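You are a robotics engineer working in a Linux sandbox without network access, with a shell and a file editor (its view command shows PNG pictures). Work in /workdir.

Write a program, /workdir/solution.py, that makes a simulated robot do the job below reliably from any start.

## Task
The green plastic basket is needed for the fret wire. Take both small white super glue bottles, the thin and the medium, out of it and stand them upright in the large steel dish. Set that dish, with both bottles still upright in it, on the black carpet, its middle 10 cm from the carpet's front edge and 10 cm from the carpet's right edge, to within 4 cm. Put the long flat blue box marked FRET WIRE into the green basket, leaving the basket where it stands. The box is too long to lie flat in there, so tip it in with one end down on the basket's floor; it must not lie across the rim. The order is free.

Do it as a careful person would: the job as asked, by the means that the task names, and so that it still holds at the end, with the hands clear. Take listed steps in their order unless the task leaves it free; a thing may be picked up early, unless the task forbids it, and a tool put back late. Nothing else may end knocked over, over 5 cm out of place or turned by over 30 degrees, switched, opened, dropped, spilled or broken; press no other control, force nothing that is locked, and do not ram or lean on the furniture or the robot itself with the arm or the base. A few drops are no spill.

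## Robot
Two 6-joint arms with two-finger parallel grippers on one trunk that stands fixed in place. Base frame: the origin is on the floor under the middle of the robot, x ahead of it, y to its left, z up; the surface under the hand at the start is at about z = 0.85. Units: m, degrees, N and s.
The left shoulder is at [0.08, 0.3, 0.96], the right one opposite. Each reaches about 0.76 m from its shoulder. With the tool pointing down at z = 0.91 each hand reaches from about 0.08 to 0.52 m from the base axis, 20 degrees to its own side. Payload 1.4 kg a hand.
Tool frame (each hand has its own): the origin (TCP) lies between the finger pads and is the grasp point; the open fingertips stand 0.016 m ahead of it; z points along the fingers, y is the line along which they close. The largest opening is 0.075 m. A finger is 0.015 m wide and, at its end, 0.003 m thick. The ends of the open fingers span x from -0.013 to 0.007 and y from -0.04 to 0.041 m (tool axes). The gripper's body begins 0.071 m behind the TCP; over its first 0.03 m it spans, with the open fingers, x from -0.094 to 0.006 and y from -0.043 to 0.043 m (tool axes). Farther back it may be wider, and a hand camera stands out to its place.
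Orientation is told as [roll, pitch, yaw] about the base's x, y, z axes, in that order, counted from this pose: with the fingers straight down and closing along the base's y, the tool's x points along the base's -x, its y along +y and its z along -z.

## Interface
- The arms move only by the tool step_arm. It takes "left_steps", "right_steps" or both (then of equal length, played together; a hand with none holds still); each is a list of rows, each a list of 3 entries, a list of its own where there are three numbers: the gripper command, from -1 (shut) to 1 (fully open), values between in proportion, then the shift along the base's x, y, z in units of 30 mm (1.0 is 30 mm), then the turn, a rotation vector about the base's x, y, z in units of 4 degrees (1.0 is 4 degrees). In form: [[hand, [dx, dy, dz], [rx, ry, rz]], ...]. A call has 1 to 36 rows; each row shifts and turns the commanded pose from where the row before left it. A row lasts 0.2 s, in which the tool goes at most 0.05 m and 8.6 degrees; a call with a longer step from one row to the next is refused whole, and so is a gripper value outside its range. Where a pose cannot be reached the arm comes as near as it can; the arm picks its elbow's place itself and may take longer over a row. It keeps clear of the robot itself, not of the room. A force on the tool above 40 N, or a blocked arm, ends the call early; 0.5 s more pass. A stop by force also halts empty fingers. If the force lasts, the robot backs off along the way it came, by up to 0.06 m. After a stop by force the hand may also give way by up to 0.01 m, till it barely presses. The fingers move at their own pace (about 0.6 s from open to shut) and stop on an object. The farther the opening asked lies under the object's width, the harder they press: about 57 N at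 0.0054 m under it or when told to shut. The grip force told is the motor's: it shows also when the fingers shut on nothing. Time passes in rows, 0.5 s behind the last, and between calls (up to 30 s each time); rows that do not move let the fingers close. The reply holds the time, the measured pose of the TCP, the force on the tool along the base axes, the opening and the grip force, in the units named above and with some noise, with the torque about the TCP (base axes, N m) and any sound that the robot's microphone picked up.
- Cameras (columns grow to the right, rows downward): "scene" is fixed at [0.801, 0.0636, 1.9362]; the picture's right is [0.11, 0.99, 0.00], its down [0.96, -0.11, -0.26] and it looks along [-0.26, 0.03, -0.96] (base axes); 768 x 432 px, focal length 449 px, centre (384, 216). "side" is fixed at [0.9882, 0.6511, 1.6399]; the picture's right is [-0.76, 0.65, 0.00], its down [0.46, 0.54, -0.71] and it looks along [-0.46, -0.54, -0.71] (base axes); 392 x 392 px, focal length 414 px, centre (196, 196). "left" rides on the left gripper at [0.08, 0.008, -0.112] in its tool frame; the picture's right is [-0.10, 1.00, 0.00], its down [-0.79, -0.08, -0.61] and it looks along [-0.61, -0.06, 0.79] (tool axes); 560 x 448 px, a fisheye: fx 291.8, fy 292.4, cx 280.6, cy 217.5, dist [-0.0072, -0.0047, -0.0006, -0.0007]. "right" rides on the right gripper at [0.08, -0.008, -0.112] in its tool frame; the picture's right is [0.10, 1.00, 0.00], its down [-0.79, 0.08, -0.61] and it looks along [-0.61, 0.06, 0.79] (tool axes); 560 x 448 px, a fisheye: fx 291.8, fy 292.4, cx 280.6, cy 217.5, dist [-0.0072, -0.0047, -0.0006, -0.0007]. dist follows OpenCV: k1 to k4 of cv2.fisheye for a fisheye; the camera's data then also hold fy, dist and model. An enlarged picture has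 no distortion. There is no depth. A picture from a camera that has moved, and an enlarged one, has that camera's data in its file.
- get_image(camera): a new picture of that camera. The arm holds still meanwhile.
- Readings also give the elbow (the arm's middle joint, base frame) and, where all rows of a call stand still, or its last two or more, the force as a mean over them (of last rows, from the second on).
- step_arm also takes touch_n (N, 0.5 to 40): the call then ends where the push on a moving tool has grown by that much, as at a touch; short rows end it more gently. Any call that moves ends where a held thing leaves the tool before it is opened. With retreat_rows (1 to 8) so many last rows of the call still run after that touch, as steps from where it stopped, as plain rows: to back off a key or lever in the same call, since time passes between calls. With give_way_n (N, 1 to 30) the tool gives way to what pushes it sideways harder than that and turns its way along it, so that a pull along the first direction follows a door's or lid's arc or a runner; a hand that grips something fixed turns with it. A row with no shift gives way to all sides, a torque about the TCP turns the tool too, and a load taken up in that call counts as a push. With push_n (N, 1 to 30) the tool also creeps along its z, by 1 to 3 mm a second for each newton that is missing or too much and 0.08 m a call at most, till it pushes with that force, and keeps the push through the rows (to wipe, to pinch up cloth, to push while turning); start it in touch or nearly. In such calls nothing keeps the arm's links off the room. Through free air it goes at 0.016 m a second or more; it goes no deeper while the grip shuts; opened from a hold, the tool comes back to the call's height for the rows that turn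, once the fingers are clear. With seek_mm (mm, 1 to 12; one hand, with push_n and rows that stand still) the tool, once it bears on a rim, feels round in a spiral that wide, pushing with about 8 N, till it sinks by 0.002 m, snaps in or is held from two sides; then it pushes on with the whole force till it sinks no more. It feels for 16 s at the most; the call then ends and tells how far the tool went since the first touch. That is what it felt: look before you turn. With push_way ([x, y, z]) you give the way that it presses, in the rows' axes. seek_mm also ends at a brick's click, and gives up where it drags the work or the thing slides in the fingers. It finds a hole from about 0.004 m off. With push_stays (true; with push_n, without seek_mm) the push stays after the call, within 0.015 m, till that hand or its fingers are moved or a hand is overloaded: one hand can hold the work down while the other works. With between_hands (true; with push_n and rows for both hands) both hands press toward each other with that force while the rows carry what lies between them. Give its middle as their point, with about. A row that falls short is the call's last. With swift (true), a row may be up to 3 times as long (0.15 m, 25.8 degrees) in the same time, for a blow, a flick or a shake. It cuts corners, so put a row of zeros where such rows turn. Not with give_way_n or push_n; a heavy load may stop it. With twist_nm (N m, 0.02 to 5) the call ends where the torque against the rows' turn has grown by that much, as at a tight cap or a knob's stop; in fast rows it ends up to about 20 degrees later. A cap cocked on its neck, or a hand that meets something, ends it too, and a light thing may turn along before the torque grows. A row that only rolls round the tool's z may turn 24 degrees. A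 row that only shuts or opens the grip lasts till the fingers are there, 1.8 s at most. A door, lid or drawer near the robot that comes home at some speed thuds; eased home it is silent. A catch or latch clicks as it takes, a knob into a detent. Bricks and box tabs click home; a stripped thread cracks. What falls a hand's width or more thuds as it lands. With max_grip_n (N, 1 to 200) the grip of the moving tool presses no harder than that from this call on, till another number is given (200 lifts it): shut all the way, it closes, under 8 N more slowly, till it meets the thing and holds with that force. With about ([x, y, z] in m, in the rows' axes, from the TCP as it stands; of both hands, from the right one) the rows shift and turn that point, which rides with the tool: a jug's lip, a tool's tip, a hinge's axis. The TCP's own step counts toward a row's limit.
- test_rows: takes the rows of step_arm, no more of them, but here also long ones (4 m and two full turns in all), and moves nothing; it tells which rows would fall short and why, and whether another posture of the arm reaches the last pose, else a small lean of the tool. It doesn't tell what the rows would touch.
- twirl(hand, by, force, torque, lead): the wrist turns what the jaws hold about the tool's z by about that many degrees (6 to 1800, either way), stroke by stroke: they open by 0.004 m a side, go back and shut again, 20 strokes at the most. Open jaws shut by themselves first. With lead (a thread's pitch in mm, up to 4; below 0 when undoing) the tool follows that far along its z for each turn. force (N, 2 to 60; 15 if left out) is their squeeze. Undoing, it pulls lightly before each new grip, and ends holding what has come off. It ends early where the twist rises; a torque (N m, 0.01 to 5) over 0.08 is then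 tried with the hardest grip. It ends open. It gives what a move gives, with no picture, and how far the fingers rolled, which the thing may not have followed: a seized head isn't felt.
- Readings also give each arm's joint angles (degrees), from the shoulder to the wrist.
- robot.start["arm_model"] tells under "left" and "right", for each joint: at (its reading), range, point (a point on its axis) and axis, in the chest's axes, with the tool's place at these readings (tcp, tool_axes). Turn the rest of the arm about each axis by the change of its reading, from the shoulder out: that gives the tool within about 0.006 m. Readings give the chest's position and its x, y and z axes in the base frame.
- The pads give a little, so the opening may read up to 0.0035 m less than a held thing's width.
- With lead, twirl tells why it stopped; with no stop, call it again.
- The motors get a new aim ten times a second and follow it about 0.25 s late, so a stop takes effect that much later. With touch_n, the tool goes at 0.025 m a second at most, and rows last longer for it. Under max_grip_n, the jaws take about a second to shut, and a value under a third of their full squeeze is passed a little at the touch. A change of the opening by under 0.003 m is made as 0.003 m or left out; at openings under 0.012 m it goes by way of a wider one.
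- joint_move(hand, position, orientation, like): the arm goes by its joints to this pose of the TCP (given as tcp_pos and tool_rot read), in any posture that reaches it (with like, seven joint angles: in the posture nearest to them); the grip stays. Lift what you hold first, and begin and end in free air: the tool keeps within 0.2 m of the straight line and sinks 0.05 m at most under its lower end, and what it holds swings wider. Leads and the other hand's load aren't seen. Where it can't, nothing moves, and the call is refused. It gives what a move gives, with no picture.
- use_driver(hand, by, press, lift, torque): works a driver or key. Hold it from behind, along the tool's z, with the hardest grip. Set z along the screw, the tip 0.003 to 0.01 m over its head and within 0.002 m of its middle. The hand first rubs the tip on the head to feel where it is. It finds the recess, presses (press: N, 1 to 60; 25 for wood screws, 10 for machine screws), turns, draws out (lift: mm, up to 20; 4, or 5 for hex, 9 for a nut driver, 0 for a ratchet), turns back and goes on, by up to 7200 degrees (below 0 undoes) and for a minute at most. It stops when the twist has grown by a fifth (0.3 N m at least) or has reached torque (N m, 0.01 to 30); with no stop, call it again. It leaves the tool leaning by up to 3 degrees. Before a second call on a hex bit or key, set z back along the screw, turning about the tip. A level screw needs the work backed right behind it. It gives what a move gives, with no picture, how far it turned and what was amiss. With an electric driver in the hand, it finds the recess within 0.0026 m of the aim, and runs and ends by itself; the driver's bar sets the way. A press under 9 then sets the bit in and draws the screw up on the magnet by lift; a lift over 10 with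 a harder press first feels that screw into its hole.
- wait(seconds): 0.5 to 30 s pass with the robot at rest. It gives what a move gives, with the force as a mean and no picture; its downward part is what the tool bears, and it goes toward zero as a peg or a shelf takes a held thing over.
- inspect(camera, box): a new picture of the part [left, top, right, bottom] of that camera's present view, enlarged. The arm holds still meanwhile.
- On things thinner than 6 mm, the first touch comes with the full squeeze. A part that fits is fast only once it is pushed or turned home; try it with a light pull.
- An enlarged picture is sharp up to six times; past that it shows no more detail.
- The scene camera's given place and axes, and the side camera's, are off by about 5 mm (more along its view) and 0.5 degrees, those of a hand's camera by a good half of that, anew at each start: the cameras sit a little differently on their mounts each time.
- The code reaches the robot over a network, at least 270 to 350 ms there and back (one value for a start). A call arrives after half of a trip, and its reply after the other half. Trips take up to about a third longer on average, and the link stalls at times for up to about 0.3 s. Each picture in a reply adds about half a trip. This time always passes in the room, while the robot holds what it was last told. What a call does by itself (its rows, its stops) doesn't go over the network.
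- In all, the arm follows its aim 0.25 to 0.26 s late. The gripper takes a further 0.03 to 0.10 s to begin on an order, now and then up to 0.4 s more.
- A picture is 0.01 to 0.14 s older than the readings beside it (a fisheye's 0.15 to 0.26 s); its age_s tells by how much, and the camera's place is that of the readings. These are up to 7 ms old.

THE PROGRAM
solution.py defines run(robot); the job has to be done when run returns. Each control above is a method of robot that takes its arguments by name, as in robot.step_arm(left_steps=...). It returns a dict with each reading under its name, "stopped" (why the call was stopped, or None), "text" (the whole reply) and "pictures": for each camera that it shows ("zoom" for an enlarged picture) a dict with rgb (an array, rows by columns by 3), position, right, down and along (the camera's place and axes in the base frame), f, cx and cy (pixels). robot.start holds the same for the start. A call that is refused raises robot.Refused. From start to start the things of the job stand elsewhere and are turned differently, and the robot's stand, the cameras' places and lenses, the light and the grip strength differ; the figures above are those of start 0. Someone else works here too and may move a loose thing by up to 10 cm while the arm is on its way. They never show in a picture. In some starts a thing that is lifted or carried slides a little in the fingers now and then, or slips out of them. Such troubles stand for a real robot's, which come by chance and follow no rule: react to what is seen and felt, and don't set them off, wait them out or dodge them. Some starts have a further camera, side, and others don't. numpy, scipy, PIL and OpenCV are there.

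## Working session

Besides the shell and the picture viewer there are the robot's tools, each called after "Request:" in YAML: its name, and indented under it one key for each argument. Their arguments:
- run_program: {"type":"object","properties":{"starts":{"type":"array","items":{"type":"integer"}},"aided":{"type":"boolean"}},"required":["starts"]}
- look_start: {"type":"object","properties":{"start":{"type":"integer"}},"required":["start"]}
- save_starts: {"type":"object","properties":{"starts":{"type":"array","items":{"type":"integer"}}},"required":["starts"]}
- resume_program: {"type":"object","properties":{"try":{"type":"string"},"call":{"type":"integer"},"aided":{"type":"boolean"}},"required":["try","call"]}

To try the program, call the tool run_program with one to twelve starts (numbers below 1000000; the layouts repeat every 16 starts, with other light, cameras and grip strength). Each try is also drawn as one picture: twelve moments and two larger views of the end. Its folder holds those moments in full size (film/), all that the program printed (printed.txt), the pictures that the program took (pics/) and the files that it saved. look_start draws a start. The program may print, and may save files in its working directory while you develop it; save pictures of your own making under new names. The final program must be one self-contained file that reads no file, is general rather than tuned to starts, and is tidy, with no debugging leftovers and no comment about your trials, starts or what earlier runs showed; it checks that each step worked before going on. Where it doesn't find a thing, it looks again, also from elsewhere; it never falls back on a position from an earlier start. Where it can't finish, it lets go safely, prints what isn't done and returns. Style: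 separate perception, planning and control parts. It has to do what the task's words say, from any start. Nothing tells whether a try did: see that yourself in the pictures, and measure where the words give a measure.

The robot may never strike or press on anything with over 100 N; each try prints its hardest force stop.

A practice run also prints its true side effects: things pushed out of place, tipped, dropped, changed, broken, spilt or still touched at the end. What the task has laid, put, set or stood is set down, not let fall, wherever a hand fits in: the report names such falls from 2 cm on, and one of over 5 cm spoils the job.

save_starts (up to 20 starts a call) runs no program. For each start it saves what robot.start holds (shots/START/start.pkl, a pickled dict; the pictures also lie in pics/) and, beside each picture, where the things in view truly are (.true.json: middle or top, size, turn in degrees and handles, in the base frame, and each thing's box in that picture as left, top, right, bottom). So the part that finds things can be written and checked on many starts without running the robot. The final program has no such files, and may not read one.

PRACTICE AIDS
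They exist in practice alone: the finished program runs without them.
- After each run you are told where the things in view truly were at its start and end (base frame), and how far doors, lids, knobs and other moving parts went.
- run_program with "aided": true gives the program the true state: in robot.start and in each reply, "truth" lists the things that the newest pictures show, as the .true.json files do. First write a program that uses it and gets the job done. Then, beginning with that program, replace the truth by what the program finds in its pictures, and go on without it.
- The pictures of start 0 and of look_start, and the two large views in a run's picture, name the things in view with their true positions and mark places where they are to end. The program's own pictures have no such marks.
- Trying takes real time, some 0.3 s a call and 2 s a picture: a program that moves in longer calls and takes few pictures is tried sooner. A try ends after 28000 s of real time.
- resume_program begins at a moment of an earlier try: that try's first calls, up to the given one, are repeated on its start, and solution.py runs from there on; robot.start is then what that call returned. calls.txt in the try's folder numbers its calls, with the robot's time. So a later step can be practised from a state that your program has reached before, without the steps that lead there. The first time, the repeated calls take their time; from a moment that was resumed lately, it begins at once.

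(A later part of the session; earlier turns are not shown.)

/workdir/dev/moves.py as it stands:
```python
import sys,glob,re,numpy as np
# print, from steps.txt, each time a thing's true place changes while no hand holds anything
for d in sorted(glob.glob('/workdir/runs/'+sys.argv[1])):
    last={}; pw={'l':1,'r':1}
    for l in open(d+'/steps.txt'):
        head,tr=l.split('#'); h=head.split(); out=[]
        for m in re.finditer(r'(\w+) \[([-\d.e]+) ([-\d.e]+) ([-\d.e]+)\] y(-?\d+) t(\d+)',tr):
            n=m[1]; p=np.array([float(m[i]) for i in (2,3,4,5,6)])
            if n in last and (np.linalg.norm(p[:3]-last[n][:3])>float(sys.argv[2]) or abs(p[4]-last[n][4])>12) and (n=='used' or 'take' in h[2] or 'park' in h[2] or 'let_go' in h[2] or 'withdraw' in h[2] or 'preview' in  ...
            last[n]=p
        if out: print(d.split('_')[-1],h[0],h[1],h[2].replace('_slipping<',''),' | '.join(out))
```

```bash
cd /workdir && cat dev/parts/c_planning.py
```

```text
# ======================================================================================
# Planning: kinematics, clearance, grasps and paths
# ======================================================================================

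BOTTLE_OPENING, DISH_OPENING, BOX_OPENING, BOX_RELEASE_OPENING = 0.043, 0.036, 0.075, 0.06
DISH_FLARE = 20 * DEG
DISH_CARRY_HEIGHT = 0.022
EMPTY_CAUTION, FILLED_CAUTION = 0.7, 2.5


class Kinematics:
    """Closed-form kinematics of one arm, measured off the robot's arm model.

    The six angles are heading, shoulder, elbow bend, wrist pitch, wrist yaw and roll.
    """

    LEAST_BEND = 12 * DEG

    def __init__(self, model, chest):
        moving = [i for i, (low, high) in enumerate(model["range"]) if high > low]
        at, ranges = np.radians(model["at"])[moving], np.radians(model["range"])[moving]
        point, axis = np.array(model["point"])[moving] + chest, np.array(model["axis"])[moving]
        tool = Pose(np.array(model["tcp"]) + chest, np.array(model["tool_axes"]).T)
        wrist = point[5] + axis[5] * ((point[4] - point[5]) @ axis[5])
        self.base = np.array([point[0, X], point[0, Y], point[1, Z]])
        self.offset, self.upper = length(point[1] - self.base), length(point[2] - point[1])
        self.fore, self.neck = length(point[3] - point[2]), length(wrist - point[3])
        self.wrist, self.zero = tool.rot.T @ (wrist - tool.pos), np.zeros(6)
        self.shunned = []
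        back = -tool.rot[:, Z]
        sense = np.sign([axis[0, Z], 1, 1, 1, axis[4] @ np.cross(axis[3], back), axis[5] @ back])
        self.limits = np.sort(self.joints(tool)[:, None] + sense[:, None] * (ranges - at[:, None]))
        self.limits[2, 0] = self.LEAST_BEND

    def adjusted(self, errors):
        """The same arm with twelve errors: a shift of its base, one of its tool and an offset in each joint."""
        other = copy(self)
        other.base, other.wrist, other.zero = self.base + errors[:3], self.wrist - errors[3:6], errors[6:]
        return other

    def joints(self, tool):
        """Joint angles for tool poses; a pose out of reach gets a negative elbow bend."""
        wrist = tool.pos + tool.rot @ self.wrist - self.base
        heading = np.arctan2(wrist[..., Y], wrist[..., X])
        rot = turn(Z, -heading) @ tool.rot @ TOOL_DOWN
        pitch = np.arctan2(rot[..., X, Z], rot[..., Z, Z])
        yaw = np.arcsin(np.clip(-rot[..., Y, Z], -1, 1))
        roll = np.arctan2(rot[..., Y, X], rot[..., Y, Y])
        out = length(wrist[..., :2]) - self.offset + self.neck * np.sin(pitch)
        up = wrist[..., Z] + self.neck * np.cos(pitch)
        cosine = (out**2 + up**2 - self.upper**2 - self.fore**2) / (2 * self.upper * self.fore)
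        bend = np.arccos(np.clip(cosine, -1, 1)) - np.maximum(cosine - 1, 0)
        shoulder = np.arctan2(out, up) - np.arctan2(self.fore * np.sin(bend), self.upper + self.fore * np.cos(bend))
        return np.stack([heading, shoulder, bend, np.pi + pitch - shoulder - bend, yaw, roll], -1) - self.zero

    def nearest(self, tool):
        """The same within the joints' ranges; at a limit the orientation gives way before the place does."""
        for _ in range(6):
            joints = np.clip(self.joints(tool), *(self.limits + [DEG, -DEG]).T)
            tool = Pose(tool.pos, self.tool(joints).rot)
        return joints

    def tool(self, joints):
        heading, shoulder, bend, nod, yaw, roll = np.moveaxis(joints + self.zero, -1, 0)
        pitch = shoulder + bend + nod - np.pi
        out = self.upper * np.sin(shoulder) + self.fore * np.sin(shoulder + bend) - self.neck * np.sin(pitch)
        up = self.upper * np.cos(shoulder) + self.fore * np.cos(shoulder + bend) - self.neck * np.cos(pitch)
        rot = turn(Z, heading) @ turn(Y, pitch) @ turn(X, yaw) @ turn(Z, roll) @ TOOL_DOWN
        wrist = vec((out + self.offset) * np.cos(heading), (out + self.offset) * np.sin(heading), up)
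        return Pose(self.base + wrist - rot @ self.wrist, rot)

    def spare(self, joints):
        """The angle by which the tightest joint stays inside its range."""
        return np.minimum(joints - self.limits[:, 0], self.limits[:, 1] - joints).min(-1)

    def reach(self, *tools):
        """The least spare angle over several poses, or several arrays of poses."""
        return np.min(np.broadcast_arrays(*[self.spare(self.joints(tool)) for tool in tools]), 0)

    def disliked(self, tool):
        """A penalty for poses near those at which this arm has failed before."""
        apart = [length(self.joints(tool) - joints) for joints in self.shunned]
        return 2 * sum(shortfall(angle, 40 * DEG) for angle in apart)

    def lift(self, joints, height):
        """A path that lifts the tool straight up as far as it reaches, and then by the shoulder."""
        tool = self.tool(joints)
        straight = self.joints(line(tool, tool.shifted(height * UP)))
        straight = straight[:max(1, np.argmax(np.append(self.spare(straight), -1) < DEG))]
        missing = tool.pos[Z] + height - self.tool(straight[-1]).pos[Z]
        swung = straight[-1] - [0, missing / length(tool.pos - self.base), 0, 0, 0, 0]
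        return np.concatenate([straight, joint_line(straight[-1], swung)[1:]])

    @property
    def parked(self):
        """Joint angles that swing the arm aside, out of the scene camera's way."""
        return np.radians([np.sign(self.base[Y]) * 80, 5, 85, 65, 0, 0])


def in_hand(thing, grip):
    """The balls of a held thing in the tool frame; grip is the tool's pose on the thing."""
    return balls(grip.inverse().place(thing.BALLS[:, :3]), thing.BALLS[:, 3])


def shortfall(value, ample):
    """A rating that is 0 where a value is ample and falls, ever faster, to -1 where it is nil."""
    return -np.maximum(1 - value / ample, 0) ** 2


def reach_merit(spare):
    return np.where(spare > 3 * DEG, 2 * shortfall(spare, 18 * DEG), -np.inf)


def rate(kin, room, shape, *tools, ground=True):
    """Merit of arrays of tool poses that belong together; minus infinity if one is impossible."""
    rating = reach_merit(kin.reach(*tools)) + kin.disliked(tools[0])
    able = np.isfinite(rating)
    if able.any():
        gap = np.min([room.clearance(tool[able], shape, ground) for tool in tools], 0)
        rating[able] += np.where(gap > -0.007, 5 * shortfall(gap, 0.015) + 2000 * np.minimum(gap, 0), -np.inf)
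    return rating


def joint_line(*stops):
    """Closely spaced joint angles along straight lines through the given ones."""
    parts = [stops[0][None]]
    for a, b in zip(stops, stops[1:]):
        parts.append(np.linspace(a, b, int(abs(b - a).max() / (1.5 * DEG)) + 2)[1:])
    return np.concatenate(parts)


def free_path(kin, room, shape, start, end):
    """The lowest joint path from start to end that stays well clear of everything, or None."""
    ends = kin.tool(np.array([start, end]))
    end_gaps = room.clearance(ends, shape)
    heights = (0, 0.02, 0.04, 0.07, 0.11, 0.16)
    for ample, leeway in ((0.025, 0.003), (0.015, 0.006), (0.008, 0.012)):
        for first, last in sorted(zip(*grid(heights, heights)), key=sum):
            rise, fall = kin.lift(start, first), kin.lift(end, last)[::-1]
            path = np.concatenate([rise, joint_line(rise[-1], fall[0])[1:-1], fall])
            tools = kin.tool(path)
            from_ends = length((tools.pos[:, None] - ends.pos)[..., :2])
            needed = np.minimum(ample, (end_gaps - leeway + 0.2 * from_ends).min(-1))
            if (room.clearance(tools, shape) > needed).all():
                return path
    return None


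@dataclass
class Transfer:
    """One arm takes a thing at start by a grip (the tool's pose on it) and sets it at goal."""

    side: str
    grip: Pose
    opening: float
    start: Pose
    goal: Pose
    merit: float
    route: Pose = None


def best_of(plans):
    return max((plan for plan in plans if plan and np.isfinite(plan.merit)), key=lambda plan: plan.merit, default=None)


def lift_height(room, thing):
    """How far a thing has to rise to clear the walls round it."""
    foot = thing.pose.place(thing.BALLS[:, :3])[:, Z].min() - 0.003
    walls = [vessel.pose.pos[Z] + vessel.HEIGHT for vessel in room.vessels
             if vessel.encloses(thing.pose.place(thing.BALLS[:, :3])).any()]
    return max(walls + [foot + 0.02]) + 0.016 - foot


# ---- bottles -------------------------------------------------------------------------

SPOT_ANGLES = np.arange(0, 360, 20) * DEG
SPOTS = vec(0.029 * np.cos(SPOT_ANGLES), 0.029 * np.sin(SPOT_ANGLES), Dish.FLOOR)


def bottle_grip(height, heading, pitch):
    return Pose(height * UP, turn(Z, heading) @ turn(Y, -pitch) @ TOOL_DOWN)


def bottle_approach(tool):
    """Where the hand looks on its way to a bottle: well above the nozzle, then beside it."""
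    return tool.backed(0.04).raised(0.07), tool.raised(0.04)


def bottle_descent(tool):
    """Where a held bottle waits above its place: well above the dish's rim, then just above it."""
    return tool.backed(0.03).shifted(0.055 * UP), tool.shifted(0.045 * UP)


def bottle_grips(arms, room, bottle):
    """For each arm and each way of holding a bottle, the best heading; as transfers without a goal."""
    if bottle.upright:
        holds = grid([0.048], [0.0], [BOTTLE_OPENING], np.arange(20, 56, 5) * DEG)
    else:
        holds = grid([0.036, 0.05], [0.0, 0.006], [BOTTLE_OPENING, 0.037], np.arange(-100, 101, 10) * DEG)
    others, alone = room.without(bottle), Room(room.carpet, [Bottle(Pose())])
    plans = []
    for height, back, opening, pitch in zip(*holds):
        grips, shape = bottle_grip(height, np.arange(0, 360, 5) * DEG, pitch).backed(back), Hand.shape(opening)
        if alone.clearance(grips[0], shape, ground=False) < 0.003:
            continue
        tools = bottle.pose @ grips
        poses = tools, tools.raised(0.02), *bottle_approach(tools), tools.shifted(lift_height(room, bottle) * UP)
        liking = (-0.8 * abs(abs(pitch) - 30 * DEG) - 40 * back - 100 * (BOTTLE_OPENING - opening)
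                  - 5 * bottle.upright * max(pitch - 45 * DEG, 0))
        for side, kin in arms.items():
            rating = rate(kin, others, shape, *poses) + liking
            plans.append(Transfer(side, grips[rating.argmax()], opening, bottle.pose, None, rating.max()))
    return sorted((plan for plan in plans if np.isfinite(plan.merit)), key=lambda plan: -plan.merit)


def filling_merits(arms, room, bottles, places):
    """How well the bottles can be taken, in the given order, and stood in a dish at each place."""
    spots = Pose(places[:, None] + Dish.FLOOR * UP, turn(Z, np.arange(0, 360, 20) * DEG))
    total = np.zeros(len(places))
    for bottle in bottles:
        best, plans, room = np.full(len(places), -np.inf), bottle_grips(arms, room, bottle), room.without(bottle)
        for plan in plans:
            kin, tools = arms[plan.side], spots[best < plan.merit] @ plan.grip
            rating = np.minimum(rate(kin, room, Hand.BODY, tools), reach_merit(kin.reach(*bottle_descent(tools))))
            best[best < plan.merit] = np.maximum(best[best < plan.merit], plan.merit + rating.max(-1))
        total += best
    return total


def filling_merit(arms, room, bottles, places):
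    """The same for the better order."""
    return np.max([filling_merits(arms, room, order, places) for order in permutations(bottles)], 0)


def bottle_goals(kin, room, dish, grip, opening):
    """Poses for standing a bottle in the dish, by spot (rows) and heading, and their merits."""
    goals = Pose((dish.pose.pos + SPOTS)[:, None], turn(Z, np.arange(0, 360, 15) * DEG))
    tools = goals @ grip
    rating = rate(kin, room, Hand.shape(opening), tools, *bottle_descent(tools), bottle_approach(tools)[0])
    gap = room.without(dish).clearance(goals[:, 0], Bottle.BALLS, ground=False)
    return goals, rating + np.where(gap > 0.006, 3 * shortfall(gap, 0.03), -np.inf)[:, None]


def spot_merits(arms, room, dish, second_to_come):
    """How well a bottle on each spot leaves room for the hand that carries the dish, and for the second bottle."""
    merits = np.zeros(len(SPOTS))
    carry = plan_dish_to_goal(arms, room.without(*room.all(Bottle)), dish)
    if carry:
        tool = carry.start @ carry.grip
        way, shape = line(tool, *dish_approach(tool)[::-1]), Hand.shape(DISH_OPENING)
        for index, spot in enumerate(SPOTS):
            standing = Room(room.carpet, [Bottle(Pose(dish.pose.pos + spot))])
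            merits[index] = 2 * shortfall(standing.clearance(way, shape, ground=False).min(), 0.028)
    if not second_to_come:
        return merits
    usual, ahead = bottle_grip(0.048, 0.0, 35 * DEG), []
    for spot in SPOTS:
        later = room.without(*room.all(Bottle)).plus(Bottle(Pose(dish.pose.pos + spot)))
        ahead.append(max((bottle_goals(kin, later, dish, usual, BOTTLE_OPENING)[1].max(-1) + merits).max()
                         for kin in arms.values()))
    return merits + np.maximum(ahead, -10)


def with_bottle_goal(arms, room, plan, dish, spots):
    """The transfer with the best goal in the dish for its grip."""
    goals, rating = bottle_goals(arms[plan.side], room, dish, plan.grip, plan.opening)
    rating += spots[:, None]
    return replace(plan, goal=goals[np.unravel_index(rating.argmax(), rating.shape)], merit=plan.merit + rating.max())


def plan_bottle(arms, room, bottle, dish, spots):
    """The best way to stand a bottle in the dish."""
    best = None
    for plan in bottle_grips(arms, room, bottle):
        if best is None or plan.merit + spots.max() > best.merit:
            best = best_of([best, with_bottle_goal(arms, room.without(bottle), plan, dish, spots)])
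    return best


def open_places(room, bare):
    """The bare places at which something of the dish's size would stay clear of the things."""
    return bare[room.clearance(Pose(bare), Dish.BALLS, ground=False) > 0.012]


def relay_goals(kin, room, plan, places):
    """Poses for laying a held bottle down, nozzle toward the arm, or standing it up, and their merits."""
    index, heading = grid(np.arange(len(places)), np.arange(0, 360, 30) * DEG)
    standing = Pose(places[index], turn(Z, heading))
    index, swerve = grid(np.arange(len(places)), np.arange(-120, 121, 20) * DEG)
    inward, pointing = kin.base - places[index], plan.grip.rot[:, Z]
    bed = Pose(places[index] + Bottle.LENGTH / 2 * UP, turn(Z, np.arctan2(inward[:, Y], inward[:, X]) + swerve))
    lying = bed @ Pose([-0.045, 0, 0], turn(Y, np.pi / 2) @ turn(Z, -np.arctan2(pointing[Y], pointing[X])))
    again = bed @ Pose([0, 0, 0.005], turn(Y, 35 * DEG) @ TOOL_DOWN)
    regrip = rate(kin, room, Hand.shape(BOTTLE_OPENING), again, *bottle_approach(again), ground=False)
    for goals, later in ((standing, 0.0), (lying, regrip - 0.5 * abs(swerve) - 1)):
        tools = goals @ plan.grip
        rating = rate(kin, room, Hand.shape(plan.opening), tools, *bottle_descent(tools), *bottle_approach(tools))
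        yield goals, rating + later - 4 * length(goals.pos - plan.start.pos)


def plan_bottle_relay(arms, room, bottle, dish, spots, bare):
    """Put a bottle on a bare place from which it can be stood in the dish; the merit counts that, too."""
    others = room.without(bottle)
    places = open_places(others, bare)
    plans = []
    for plan in bottle_grips(arms, room, bottle)[:10] if len(places) else ():
        for goals, rating in relay_goals(arms[plan.side], others, plan, places):
            plans.append(replace(plan, goal=goals[rating.argmax()], merit=plan.merit + rating.max()))
    best, later = None, others.without(*(other for other in others.all(Bottle) if not other.stands_in(dish)))
    for plan in sorted(plans, key=lambda plan: -plan.merit)[:6]:
        if np.isfinite(plan.merit) and (best is None or plan.merit > best.merit + 4):
            relayed = Bottle(plan.goal)
            onward = plan_bottle(arms, later.plus(relayed), relayed, dish, np.zeros(len(SPOTS)))
            best = best_of([best, onward and replace(plan, merit=plan.merit + onward.merit + spots.max())])
    return best


def hindrance(arms, room, bottle, other):
    """How much harder another bottle makes it to take this one."""
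    def ease(scene):
        return max((plan.merit for plan in bottle_grips(arms, scene, bottle)), default=-40)

    return ease(room.without(other)) - ease(room)


# ---- the dish ------------------------------------------------------------------------

DISH_TILTS = np.arange(0, 56, 5) * DEG
DISH_YAWS = np.arange(0, 360, 10) * DEG


def dish_grip(tilt, sense):
    """A pinch on the wall at the dish's +x side, tilted along the wall by tilt.

    The wall is met by the middle of the widening pads, so that the dish does not swing as they shut.
    """
    rot = turn(Y, DISH_FLARE) @ turn(Z, -sense * np.pi / 2) @ turn(Y, -tilt) @ TOOL_DOWN
    tip = rot @ np.array([Hand.FRONT_EDGE, 0, Hand.TIP])
    z = Dish.FLOOR + 0.005 - tip[Z]
    middle = 0.0042 * (1 - tilt / (60 * DEG))
    return Pose([Dish.wall_radius(z), np.sign(rot[Y, X]) * middle, z], rot)


def dish_approach(tool):
    """Where the hand looks on its way to the dish's wall: well above the rim, then just above it."""
    return tool.backed(0.065).shifted(0.03 * UP), tool.backed(0.03).shifted(0.018 * UP)


def dish_stations(kin, room, grip, places):
    """Merit of gripping the dish at each place (rows), from each direction (columns)."""
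    tools = Pose(places[:, None], turn(Z, DISH_YAWS)) @ grip
    return rate(kin, room, Hand.shape(DISH_OPENING), tools, *dish_approach(tools), tools.shifted(0.03 * UP))


def overflight(room, ways):
    """The risk of carrying the dish over other things, along each of several ways."""
    below, strides = vec(ways[..., X], ways[..., Y], BENCH_Z + 0.007), length(np.gradient(ways, axis=1))
    return sum((30 if isinstance(thing, Basket) else 10) * (thing.distance(below) < Dish.FOOT_RADIUS) * strides
               for thing in room.things).sum(-1) if room.things else np.zeros(len(ways))


def dish_route(kin, room, grip, start, end, caution):
    """Poses along which the dish goes low from start to end, round what is in the way.

    Returns the route and its risk, or None. It is a risk to pass over other things or toward the
    bench's front edge; height and length count by caution.
    """
    shape = np.vstack([Hand.shape(Dish.WALL), in_hand(Dish, grip)])
    lowest = max(start.pos[Z], end.pos[Z]) + DISH_CARRY_HEIGHT
    a, b = vec(*start.pos[:2], lowest), vec(*end.pos[:2], lowest)
    share = np.linspace(0, 1, 31)[:, None]
    across, along = grid(np.arange(-0.4, 0.41, 0.04), [-0.4, 0, 0.4])
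    bows = across[:, None] * np.cross(UP, b - a) / max(length(b - a), 1e-3) + along[:, None] * (b - a)
    places = a + share * (b - a) + 2 * share * (1 - share) * bows[:, None]
    routes = Pose(places, turn(Z, start.yaw + share[:, 0] * wrapped(end.yaw - start.yaw)))
    routes = routes[kin.reach(routes @ grip).min(-1) > 2 * DEG]
    if not len(routes.pos):
        return None
    tools = routes @ grip
    end_gaps = room.clearance(tools[0, [0, -1]], shape)
    needed = np.minimum(0.016, (end_gaps - 0.002 + 0.15 * length(routes.pos[..., None, :] - [a, b])).min(-1))
    rises = np.zeros(needed.shape)
    blocked = np.ones(needed.shape, bool)
    for rise in (0.0, 0.007, 0.015, 0.025, 0.04, 0.06, 0.085, 0.12):
        rises[blocked] = rise
        blocked[blocked] = room.clearance(tools[blocked].shifted(rise * UP), shape) < needed[blocked]
    apart = length(routes.pos[:, :, None] - routes.pos[:, None])
    rises = np.maximum((rises[:, None] - 0.5 * np.maximum(apart - 0.02, 0)).max(-1), 0)
    risk = overflight(room, routes.pos) + caution * 0.8 * length(np.diff(routes.pos, axis=1)).sum(-1)
    routes = routes.shifted(rises[..., None] * UP)
    spare = kin.reach(routes @ grip).min(-1)
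    frontward = min(a[X], b[X]) - routes.pos[..., X].min(-1)
    risk += caution * 25 * rises.max(-1) + 80 * frontward - 1.5 * shortfall(spare, 10 * DEG)
    risk[blocked.any(-1) | (spare < 2 * DEG)] = np.inf
    return (routes[risk.argmin()], risk.min()) if np.isfinite(risk.min()) else None


def dish_options(arms):
    """Every arm with every grip on the dish, and how much that grip is liked."""
    for side, kin in arms.items():
        for tilt, sense in zip(*grid(DISH_TILTS, (-1, 1))):
            yield side, kin, dish_grip(tilt, sense), -1.5 * abs(tilt - 15 * DEG)


def plan_dish(arms, room, dish, places, bonus, caution, tries=8):
    """The best way to carry the dish with what is in it to one of the places, each with its bonus."""
    around, away = room.without(dish), room.without(*room.group(dish))
    swing = abs(wrapped(DISH_YAWS[:, None] - DISH_YAWS))
    plans = []
    for side, kin, grip, liking in dish_options(arms):
        at_end = dish_stations(kin, away, grip, places) + bonus[:, None]
        if np.isfinite(at_end).any():
            at_start = dish_stations(kin, around, grip, dish.pose.pos[None])[0]
            total = at_start[:, None, None] + at_end - 0.3 * swing[:, None] + liking
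            first, place, last = np.unravel_index(total.argmax(), total.shape)
            start = Pose(dish.pose.pos, turn(Z, DISH_YAWS[first]))
            goal = Pose(places[place], turn(Z, DISH_YAWS[last]))
            plans.append(Transfer(side, grip, DISH_OPENING, start, goal, total.max()))
    best = None
    for plan in sorted(plans, key=lambda plan: -plan.merit)[:tries]:
        if np.isfinite(plan.merit) and (best is None or plan.merit > best.merit):
            found = dish_route(arms[plan.side], away, plan.grip, plan.start, plan.goal, caution)
            if found:
                best = best_of([best, replace(plan, route=found[0], merit=plan.merit - found[1])])
    return best


def goal_places(arms, carpet):
    """The goal, and places a little short of it that are easier to reach, with a penalty each."""
    short = np.arange(0.005, 0.026, 0.005)
    places, penalties = [carpet.goal[None]], [[0.0]]
    for kin in arms.values():
        inward = vec(*(kin.base - carpet.goal)[:2])
        places.append(carpet.goal + short[:, None] * inward / length(inward))
        penalties.append(-(short / 0.016) ** 2)
    return np.vstack(places), np.concatenate(penalties)


def plan_dish_to_goal(arms, room, dish, tries=8):
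    return plan_dish(arms, room, dish, *goal_places(arms, room.carpet), FILLED_CAUTION, tries)


def plan_dish_staging(arms, room, dish, bare, caution):
    """Carry the dish to one of the bare places from which it can be filled and taken to the goal.

    The merit counts the filling and the way on to the goal, too.
    """
    bottles, load = room.all(Bottle), room.group(dish)[1:]
    around, later = room.without(dish, *load), room.without(dish, *bottles)
    places = open_places(around, bare[length(bare - dish.pose.pos) > 0.05])
    comfort = (filling_merit(arms, around, [bottle for bottle in around.all(Bottle) if bottle.upright], places)
               + 3 * shortfall(around.clearance(Pose(places), Dish.BALLS, ground=False), 0.04))
    if not all(bottle.upright for bottle in bottles):
        comfort -= 30 * np.maximum(np.min([length(places - kin.base) for kin in arms.values()], 0) - 0.48, 0)
    places, comfort = places[np.isfinite(comfort)], comfort[np.isfinite(comfort)]
    if not len(places):
        return None
    goals, penalties = goal_places(arms, room.carpet)
    onward, hither = np.full((2, len(places)), -np.inf)
    for _, kin, grip, liking in dish_options(arms):
        at_goal = (dish_stations(kin, later, grip, goals).max(-1) + penalties).max()
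        at_start = dish_stations(kin, room.without(dish), grip, dish.pose.pos[None]).max()
        if np.isfinite(max(at_goal, at_start)):
            between = dish_stations(kin, later, grip, places).max(-1) + liking
            onward, hither = np.maximum(onward, between + at_goal), np.maximum(hither, between + at_start)
    promise = comfort + onward + hither - 1.5 * length(places - room.carpet.goal)
    for end in (dish.pose.pos, room.carpet.goal):
        promise -= 0.5 * overflight(later, np.linspace(places, end, 20, axis=1))
    plans = []
    while np.isfinite(promise).any() and len(plans) < 14:
        index = promise.argmax()
        promise[length(places - places[index]) < 0.045] = -np.inf
        staged = Dish(Pose(places[index]))
        final = plan_dish_to_goal(arms, later.plus(staged), staged, tries=4)
        bonus = np.array([comfort[index] + final.merit]) if final else None
        plans.append(final and plan_dish(arms, room, dish, places[[index]], bonus, caution))
    return best_of(plans)


# ---- the box -------------------------------------------------------------------------

def box_grip(along, facing, lean):
    """A pinch across the box, whose -x end is the one that will go down."""
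    rot = turn(Z, facing) @ turn(Y, -lean) @ TOOL_DOWN
    tips = np.array([[Hand.FRONT_EDGE, 0, Hand.TIP], [Hand.back_edge(0.0), 0, Hand.TIP]])
    return Pose(vec(along, 0, 0.002 - (rot[..., Z, :] @ tips.T).min(-1)), rot)


def box_approach(tool):
    return tool.backed(0.085), tool.backed(0.04)


def box_descent(tool):
    return tool.shifted(0.088 * UP)


def box_rest(basket, quarter):
    """The box with one end on the basket's floor and its underside just over the facing rim."""
    inner = (Basket.WIDTH if quarter % 2 else Basket.LENGTH) - 2 * Basket.WALL
    run = inner - 0.021
    slope = np.arctan2(Basket.HEIGHT - Basket.FLOOR, run) + 3 * DEG
    foot = Pose([inner / 2 - run, 0, Basket.FLOOR], turn(Y, -slope))
    return basket.pose @ Pose(rot=turn(Z, quarter * np.pi / 2)) @ foot @ Pose([Box.LENGTH / 2, 0, 0])


def box_goals(kin, room, basket, grips):
    """Each way for the box to rest in the basket, with the merit of putting it so by each grip."""
    for quarter in range(4):
        goal = box_rest(basket, quarter)
        tools = goal @ grips
        rating = rate(kin, room, Hand.shape(BOX_RELEASE_OPENING), tools, *box_approach(tools), box_descent(tools))
        yield goal, rating - 0.5 * (quarter % 2)


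def box_grips(arms, room, box):
    """For each arm, each end of the box and each opening, a transfer with an array of grips and their merits."""
    along, facing, lean = grid(np.arange(-0.015, 0.061, 0.015), [0, np.pi], np.arange(-75, 76, 5) * DEG)
    grips = box_grip(along, facing, lean)
    liking = -1.2 * abs(lean - 5 * DEG) - 8 * abs(along - 0.015) - 60 * np.maximum(abs(along - 0.015) - 0.015, 0)
    for flip, opening in zip(*grid([0, np.pi], [BOX_OPENING, BOX_RELEASE_OPENING])):
        start = box.pose @ Pose(rot=turn(Z, flip))
        tools = start @ grips
        gap = room.clearance(tools, Hand.BODY)
        comfort = liking - 100 * (BOX_OPENING - opening) + np.where(gap > 0.003, 3 * shortfall(gap, 0.015), -np.inf)
        for side, kin in arms.items():
            rating = rate(kin, room.without(box), Hand.shape(opening), tools, *box_approach(tools),
                          tools.shifted(lift_height(room, box) * UP), ground=False)
            yield Transfer(side, grips, opening, start, None, rating + comfort)


def plan_box(arms, room, box, basket):
    """The best way to take the box and tip it into the basket."""
    plans = []
    for options in box_grips(arms, room, box):
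        for goal, rating in box_goals(arms[options.side], room.without(box), basket, options.grip):
            total = options.merit + rating
            plans.append(replace(options, grip=options.grip[total.argmax()], goal=goal, merit=total.max()))
    return best_of(plans)


def plan_box_relay(arms, room, box, basket, bare):
    """Lay the box on a bare place from which it can be tipped into the basket; the merit counts that, too."""
    others = room.without(box)
    places = open_places(others, bare)
    index, heading = grid(np.arange(len(places)), np.arange(0, 360, 30) * DEG)
    goals = Pose(places[index], turn(Z, heading))
    plans = []
    for options in box_grips(arms, room, box) if len(places) else ():
        grip = options.grip[options.merit.argmax()]
        tools = goals @ grip
        rating = rate(arms[options.side], others, Hand.shape(BOX_OPENING), tools, *box_approach(tools),
                      box_descent(tools), ground=False)
        rating += options.merit.max() - 6 * length(goals.pos - basket.pose.pos)
        rating[others.clearance(tools, Hand.BODY) < 0.003] = -np.inf
        for good in np.argsort(-rating)[:40:8]:
            plans.append(replace(options, grip=grip, goal=goals[good], merit=rating[good]))
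    best = None
    for plan in sorted(plans, key=lambda plan: -plan.merit)[:20]:
        if np.isfinite(plan.merit) and (best is None or plan.merit > best.merit):
            relayed = Box(plan.goal)
            onward = plan_box(arms, others.plus(relayed), relayed, basket)
            best = best_of([best, onward and replace(plan, merit=plan.merit + onward.merit)])
    return best
```

Request:
run_program:
  starts: [107,114,125,116,119,120]
  aided: true

```text
start 107: the program ran to its end; ended at 306 s after 149 calls; force stops 0; side effects: none; picture: runs/017_start107/film.png
truly, at the start (base frame, m): thin super glue bottle middle [0.452, 0.101, 0.883], turned -90.0 degrees; parts dish top [0.513, -0.152, 0.864], turned -93.0 degrees; medium super glue bottle middle [0.452, 0.041, 0.883], turned -90.0 degrees; steel parts dish middle [0.513, -0.152, 0.871], turned -93.0 degrees; black bench carpet top [0.74, 0.3, 0.856], turned -90.0 degrees; fret wire box middle [0.489, 0.271, 0.857], turned -162.0 degrees; used battery box middle [0.452, 0.071, 0.885], turned -90.0 degrees; glue nozzle cap middle [0.452, 0.101, 0.94], turned -90.0 degrees; glue nozzle cap middle [0.452, 0.041, 0.938], turned -90.0 degrees
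truly, at the end (base frame, m): thin super glue bottle middle [0.66, 0.171, 0.899], turned 168.0 degrees; parts dish top [0.68, 0.182, 0.87], turned -80.0 degrees; medium super glue bottle middle [0.708, 0.203, 0.899], turned -179.0 degrees; steel parts dish middle [0.68, 0.182, 0.877], turned -80.0 degrees; black bench carpet top [0.74, 0.3, 0.856], turned -90.0 degrees; fret wire box middle [0.452, 0.06, 0.899], turned 180.0 degrees; used battery box middle [0.452, 0.071, 0.885], turned -90.0 degrees
truly, parts that move: multimeter dial turns from 0 (shut) to 180 (open) degrees: 0 at the start, 0 to 0 on the way, 0 at the end
The job is done.

start 114: the program ran to its end; ended at 431 s after 189 calls; force stops 0; side effects: none; picture: runs/017_start114/film.png
truly, at the start (base frame, m): thin super glue bottle middle [0.502, 0.019, 0.883], turned -90.0 degrees; parts dish top [0.521, -0.212, 0.864], turned 84.0 degrees; medium super glue bottle middle [0.502, -0.041, 0.883], turned -90.0 degrees; steel parts dish middle [0.521, -0.212, 0.871], turned 84.0 degrees; black bench carpet top [0.79, 0.25, 0.856], turned -90.0 degrees; fret wire box middle [0.428, 0.27, 0.857], turned 156.0 degrees; used battery box middle [0.502, -0.011, 0.885], turned -90.0 degrees; glue nozzle cap middle [0.502, -0.041, 0.938], turned -90.0 degrees; glue nozzle cap middle [0.502, 0.019, 0.94], turned -90.0 degrees
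truly, at the end (base frame, m): thin super glue bottle middle [0.731, 0.155, 0.899], turned -59.0 degrees; parts dish top [0.735, 0.128, 0.87], turned 89.0 degrees; medium super glue bottle middle [0.75, 0.095, 0.899], turned 3.0 degrees; steel parts dish middle [0.735, 0.128, 0.877], turned 89.0 degrees; black bench carpet top [0.79, 0.25, 0.856], turned -90.0 degrees; fret wire box middle [0.502, -0.022, 0.899], turned 0.0 degrees; used battery box middle [0.502, -0.011, 0.885], turned -90.0 degrees
truly, parts that move: multimeter dial turns from 0 (shut) to 180 (open) degrees: 0 at the start, 0 to 0 on the way, 0 at the end
The job is done.

start 125: the program ran to its end; ended at 394 s after 160 calls; force stops 0; side effects: none; picture: runs/017_start125/film.png
truly, at the start (base frame, m): thin super glue bottle middle [0.502, 0.064, 0.883], turned -90.0 degrees; parts dish top [0.526, -0.225, 0.864], turned -166.0 degrees; medium super glue bottle middle [0.502, 0.004, 0.883], turned -90.0 degrees; steel parts dish middle [0.526, -0.225, 0.871], turned -166.0 degrees; black bench carpet top [0.79, 0.15, 0.856], turned -90.0 degrees; fret wire box middle [0.553, 0.217, 0.857], turned -140.0 degrees; used battery box middle [0.502, 0.034, 0.885], turned -90.0 degrees; glue nozzle cap middle [0.502, 0.064, 0.94], turned -90.0 degrees; glue nozzle cap middle [0.502, 0.004, 0.938], turned -90.0 degrees
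truly, at the end (base frame, m): thin super glue bottle middle [0.722, 0.035, 0.899], turned 150.0 degrees; parts dish top [0.712, 0.015, 0.87], turned -173.0 degrees; medium super glue bottle middle [0.709, -0.019, 0.899], turned -108.0 degrees; steel parts dish middle [0.712, 0.015, 0.877], turned -173.0 degrees; black bench carpet top [0.79, 0.15, 0.856], turned -90.0 degrees; fret wire box middle [0.5, 0.017, 0.899], turned 177.0 degrees; used battery box middle [0.502, 0.028, 0.885], turned -93.0 degrees
truly, parts that move: multimeter dial turns from 0 (shut) to 180 (open) degrees: 0 at the start, 0 to 0 on the way, 0 at the end
Setback: the dish is not where it was seen.
Setback: the right arm stopped in row 3 (right hand): the arm was blocked; the commanded p
The job is done.

start 116: the program ran to its end; ended at 434 s after 195 calls; force stops 0; side effects: none; picture: runs/017_start116/film.png
truly, at the start (base frame, m): thin super glue bottle middle [0.452, 0.117, 0.883], turned -90.0 degrees; parts dish top [0.488, -0.188, 0.864], turned -38.0 degrees; medium super glue bottle middle [0.452, 0.057, 0.883], turned -90.0 degrees; steel parts dish middle [0.488, -0.188, 0.871], turned -38.0 degrees; black bench carpet top [0.74, 0.35, 0.856], turned -90.0 degrees; fret wire box middle [0.459, 0.398, 0.857], turned 169.0 degrees; used battery box middle [0.452, 0.087, 0.885], turned -90.0 degrees; glue nozzle cap middle [0.452, 0.117, 0.94], turned -90.0 degrees; glue nozzle cap middle [0.452, 0.057, 0.938], turned -90.0 degrees
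truly, at the end (base frame, m): thin super glue bottle middle [0.702, 0.262, 0.899], turned -54.0 degrees; parts dish top [0.69, 0.236, 0.87], turned -41.0 degrees; medium super glue bottle middle [0.682, 0.21, 0.899], turned -29.0 degrees; steel parts dish middle [0.69, 0.236, 0.877], turned -41.0 degrees; black bench carpet top [0.74, 0.35, 0.856], turned -90.0 degrees; fret wire box middle [0.452, 0.076, 0.899], turned 0.0 degrees; used battery box middle [0.452, 0.087, 0.885], turned -90.0 degrees
truly, parts that move: multimeter dial turns from 0 (shut) to 180 (open) degrees: 0 at the start, 0 to 0 on the way, 0 at the end
Setback: the dish is not where it was seen.
The job is done.

start 119: the program ran to its end; ended at 429 s after 207 calls; force stops 0; side effects: none; picture: runs/017_start119/film.png
truly, at the start (base frame, m): thin super glue bottle middle [0.452, 0.011, 0.883], turned -90.0 degrees; parts dish top [0.511, -0.243, 0.864], turned 2.0 degrees; medium super glue bottle middle [0.452, -0.049, 0.883], turned -90.0 degrees; steel parts dish middle [0.511, -0.243, 0.871], turned 2.0 degrees; black bench carpet top [0.74, 0.1, 0.856], turned -90.0 degrees; fret wire box middle [0.388, 0.135, 0.857], turned -94.0 degrees; used battery box middle [0.452, -0.019, 0.885], turned -90.0 degrees; glue nozzle cap middle [0.452, -0.049, 0.938], turned -90.0 degrees; glue nozzle cap middle [0.452, 0.011, 0.94], turned -90.0 degrees
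truly, at the end (base frame, m): thin super glue bottle middle [0.684, -0.052, 0.899], turned -138.0 degrees; parts dish top [0.684, -0.019, 0.87], turned 2.0 degrees; medium super glue bottle middle [0.695, 0.005, 0.899], turned 160.0 degrees; steel parts dish middle [0.684, -0.019, 0.877], turned 2.0 degrees; black bench carpet top [0.74, 0.1, 0.856], turned -90.0 degrees; fret wire box middle [0.453, -0.03, 0.899], turned 180.0 degrees; used battery box middle [0.452, -0.019, 0.885], turned -90.0 degrees
truly, parts that move: multimeter dial turns from 0 (shut) to 180 (open) degrees: 0 at the start, 0 to 0 on the way, 0 at the end
Setback: the box has slid in the fingers.
The job is done.

start 120: the program ran to its end; ended at 448 s after 195 calls; force stops 0; side effects: none; picture: runs/017_start120/film.png
truly, at the start (base frame, m): thin super glue bottle middle [0.502, 0.16, 0.883], turned -90.0 degrees; parts dish top [0.55, -0.054, 0.864], turned 153.0 degrees; medium super glue bottle middle [0.502, 0.1, 0.883], turned -90.0 degrees; steel parts dish middle [0.55, -0.054, 0.871], turned 153.0 degrees; black bench carpet top [0.79, 0.3, 0.856], turned -90.0 degrees; fret wire box middle [0.439, 0.499, 0.857], turned -73.0 degrees; used battery box middle [0.502, 0.13, 0.885], turned -90.0 degrees; glue nozzle cap middle [0.502, 0.16, 0.94], turned -90.0 degrees; glue nozzle cap middle [0.502, 0.1, 0.938], turned -90.0 degrees
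truly, at the end (base frame, m): thin super glue bottle middle [0.725, 0.208, 0.899], turned -39.0 degrees; parts dish top [0.727, 0.182, 0.87], turned 164.0 degrees; medium super glue bottle middle [0.734, 0.152, 0.899], turned -5.0 degrees; steel parts dish middle [0.727, 0.182, 0.877], turned 164.0 degrees; black bench carpet top [0.79, 0.3, 0.856], turned -90.0 degrees; fret wire box middle [0.504, 0.119, 0.899], turned 180.0 degrees; used battery box middle [0.502, 0.13, 0.885], turned -90.0 degrees
truly, parts that move: multimeter dial turns from 0 (shut) to 180 (open) degrees: 0 at the start, 0 to 0 on the way, 0 at the end
Setback: the dish is not where it was seen.
The job is done.
```

```bash
cd /workdir && python3 dev/summ.py '017_start125' | cut -c1-220; python3 dev/moves.py '017*' 0.004 | cut -c1-220; python3 dev/t17.py '017*' | cut -c1-200
```

```text
017_start125 
  dish L m-6.94 top0.957 a42/.94NO <S:dish is not where it was seen.> 
  bottle L m-2.57 a19/.94 a1/.86 a6/.98 b2 down(1,0,0,0,0) 
  bottle R m-3.12 a13/.96 a3/.85 a2/.89 b1 down(0,1,0,0,0) 
  dish R m-2.73 top0.878 a6/.77 a0/.71 <call 104 settle<lower_onto<move stopped in row 3 (right hand): the arm was blocked; the command> <PUT BACK Setback('the right arm stopped in row 3> b13 down(2,2,2,0,0) <S:right arm
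  box L m-0.62 a6/.95 a4/.97 a3/.96 b-2 g2.3/0.95 a1/.87 b1 down(0,0,0,34,0) <The job is done.>
start107 81 l shut<take<move thin d[ 7 -1  2] yaw+9 t2 | medi d[4 4 0] yaw+6 t2 | stee d[4 0 1] yaw+3 t2
start107 103 l open<let_go<move thin d[ 2 -2 -3] yaw-1 t0 | medi d[ 3 -2 -2] yaw+0 t0 | stee d[ 2 -2 -3] yaw-1 t0
start107 142 l open<let_go<move fret d[ 0  3 -3] yaw+0 t31
start107 143 l let_go<move<attempt fret d[ 0  6 -1] yaw+0 t30
start114 16 r shut<take<move stee d[-3  2  2] yaw+1 t3
start114 38 r open<let_go<move stee d[ 2  0 -4] yaw+0 t0
start114 117 l shut<take<move thin d[ 3 -3  1] yaw-2 t0 | medi d[ 0 -4  0] yaw-2 t0
start114 140 l open<let_go<move medi d[ 4  0 -1] yaw+3 t0
start114 182 l open<let_go<move fret d[ 0  7 -4] yaw+0 t31
start114 183 l let_go<move<attempt fret d[ 0  7 -2] yaw+0 t29
start116 13 l settle<take<move stee d[ 48 -22   0] yaw-1 t0
start116 49 r open<let_go<move stee d[ 3  2 -2] yaw+0 t0
start116 51 r let_go<move<attempt stee d[4 3 0] yaw-2 t0
start116 146 l let_go<move<attempt thin d[5 0 0] yaw-1 t0 | medi d[6 1 0] yaw-2 t0
start116 189 l let_go<move<attempt fret d[ 1  7 -2] yaw+0 t30
start119 200 l open<let_go<move fret d[ 0  3 -3] yaw+1 t31
start119 201 l let_go<move<attempt fret d[ 0  6 -2] yaw+0 t29
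start120 150 l let_go<move<attempt medi d[4 1 0] yaw+2 t0
start120 188 l open<let_go<move fret d[ 0  4 -3] yaw+360 t31
start120 189 l let_go<move<attempt fret d[ 0  5 -2] yaw+0 t29
start125 11 l travel<take<move stee d[-6  2  0] yaw+0 t0
start125 13 l lift<withdraw<attempt stee d[-81  21   0] yaw+3 t0
start125 92 r shut<take<move thin d[  9 -17   4] yaw+311 t4 | medi d[-16 -10   2] yaw-5 t4 | stee d[-3 -9  3] yaw-9 t4
start125 153 l open<let_go<move fret d[-1  4 -5] yaw+0 t30
15l-1 t-1 r-1 y-0 k2 w2.8 | 15r+1 t1 r-0 y1 k2 w3.0 | 20l-1 t-3 r2 y-3 k2 w4.6 | 20l+1 t-1 r-0 y-1 k1 w2.6 | 35l+1 t2 r1 y1 k1 w2.4 | 40r-1 t0 r0 y-0 k1 w2.6 | 45l+1 t-1 r1 y-1 k0 w3.1 | 45r-1 t-1 r-4
```

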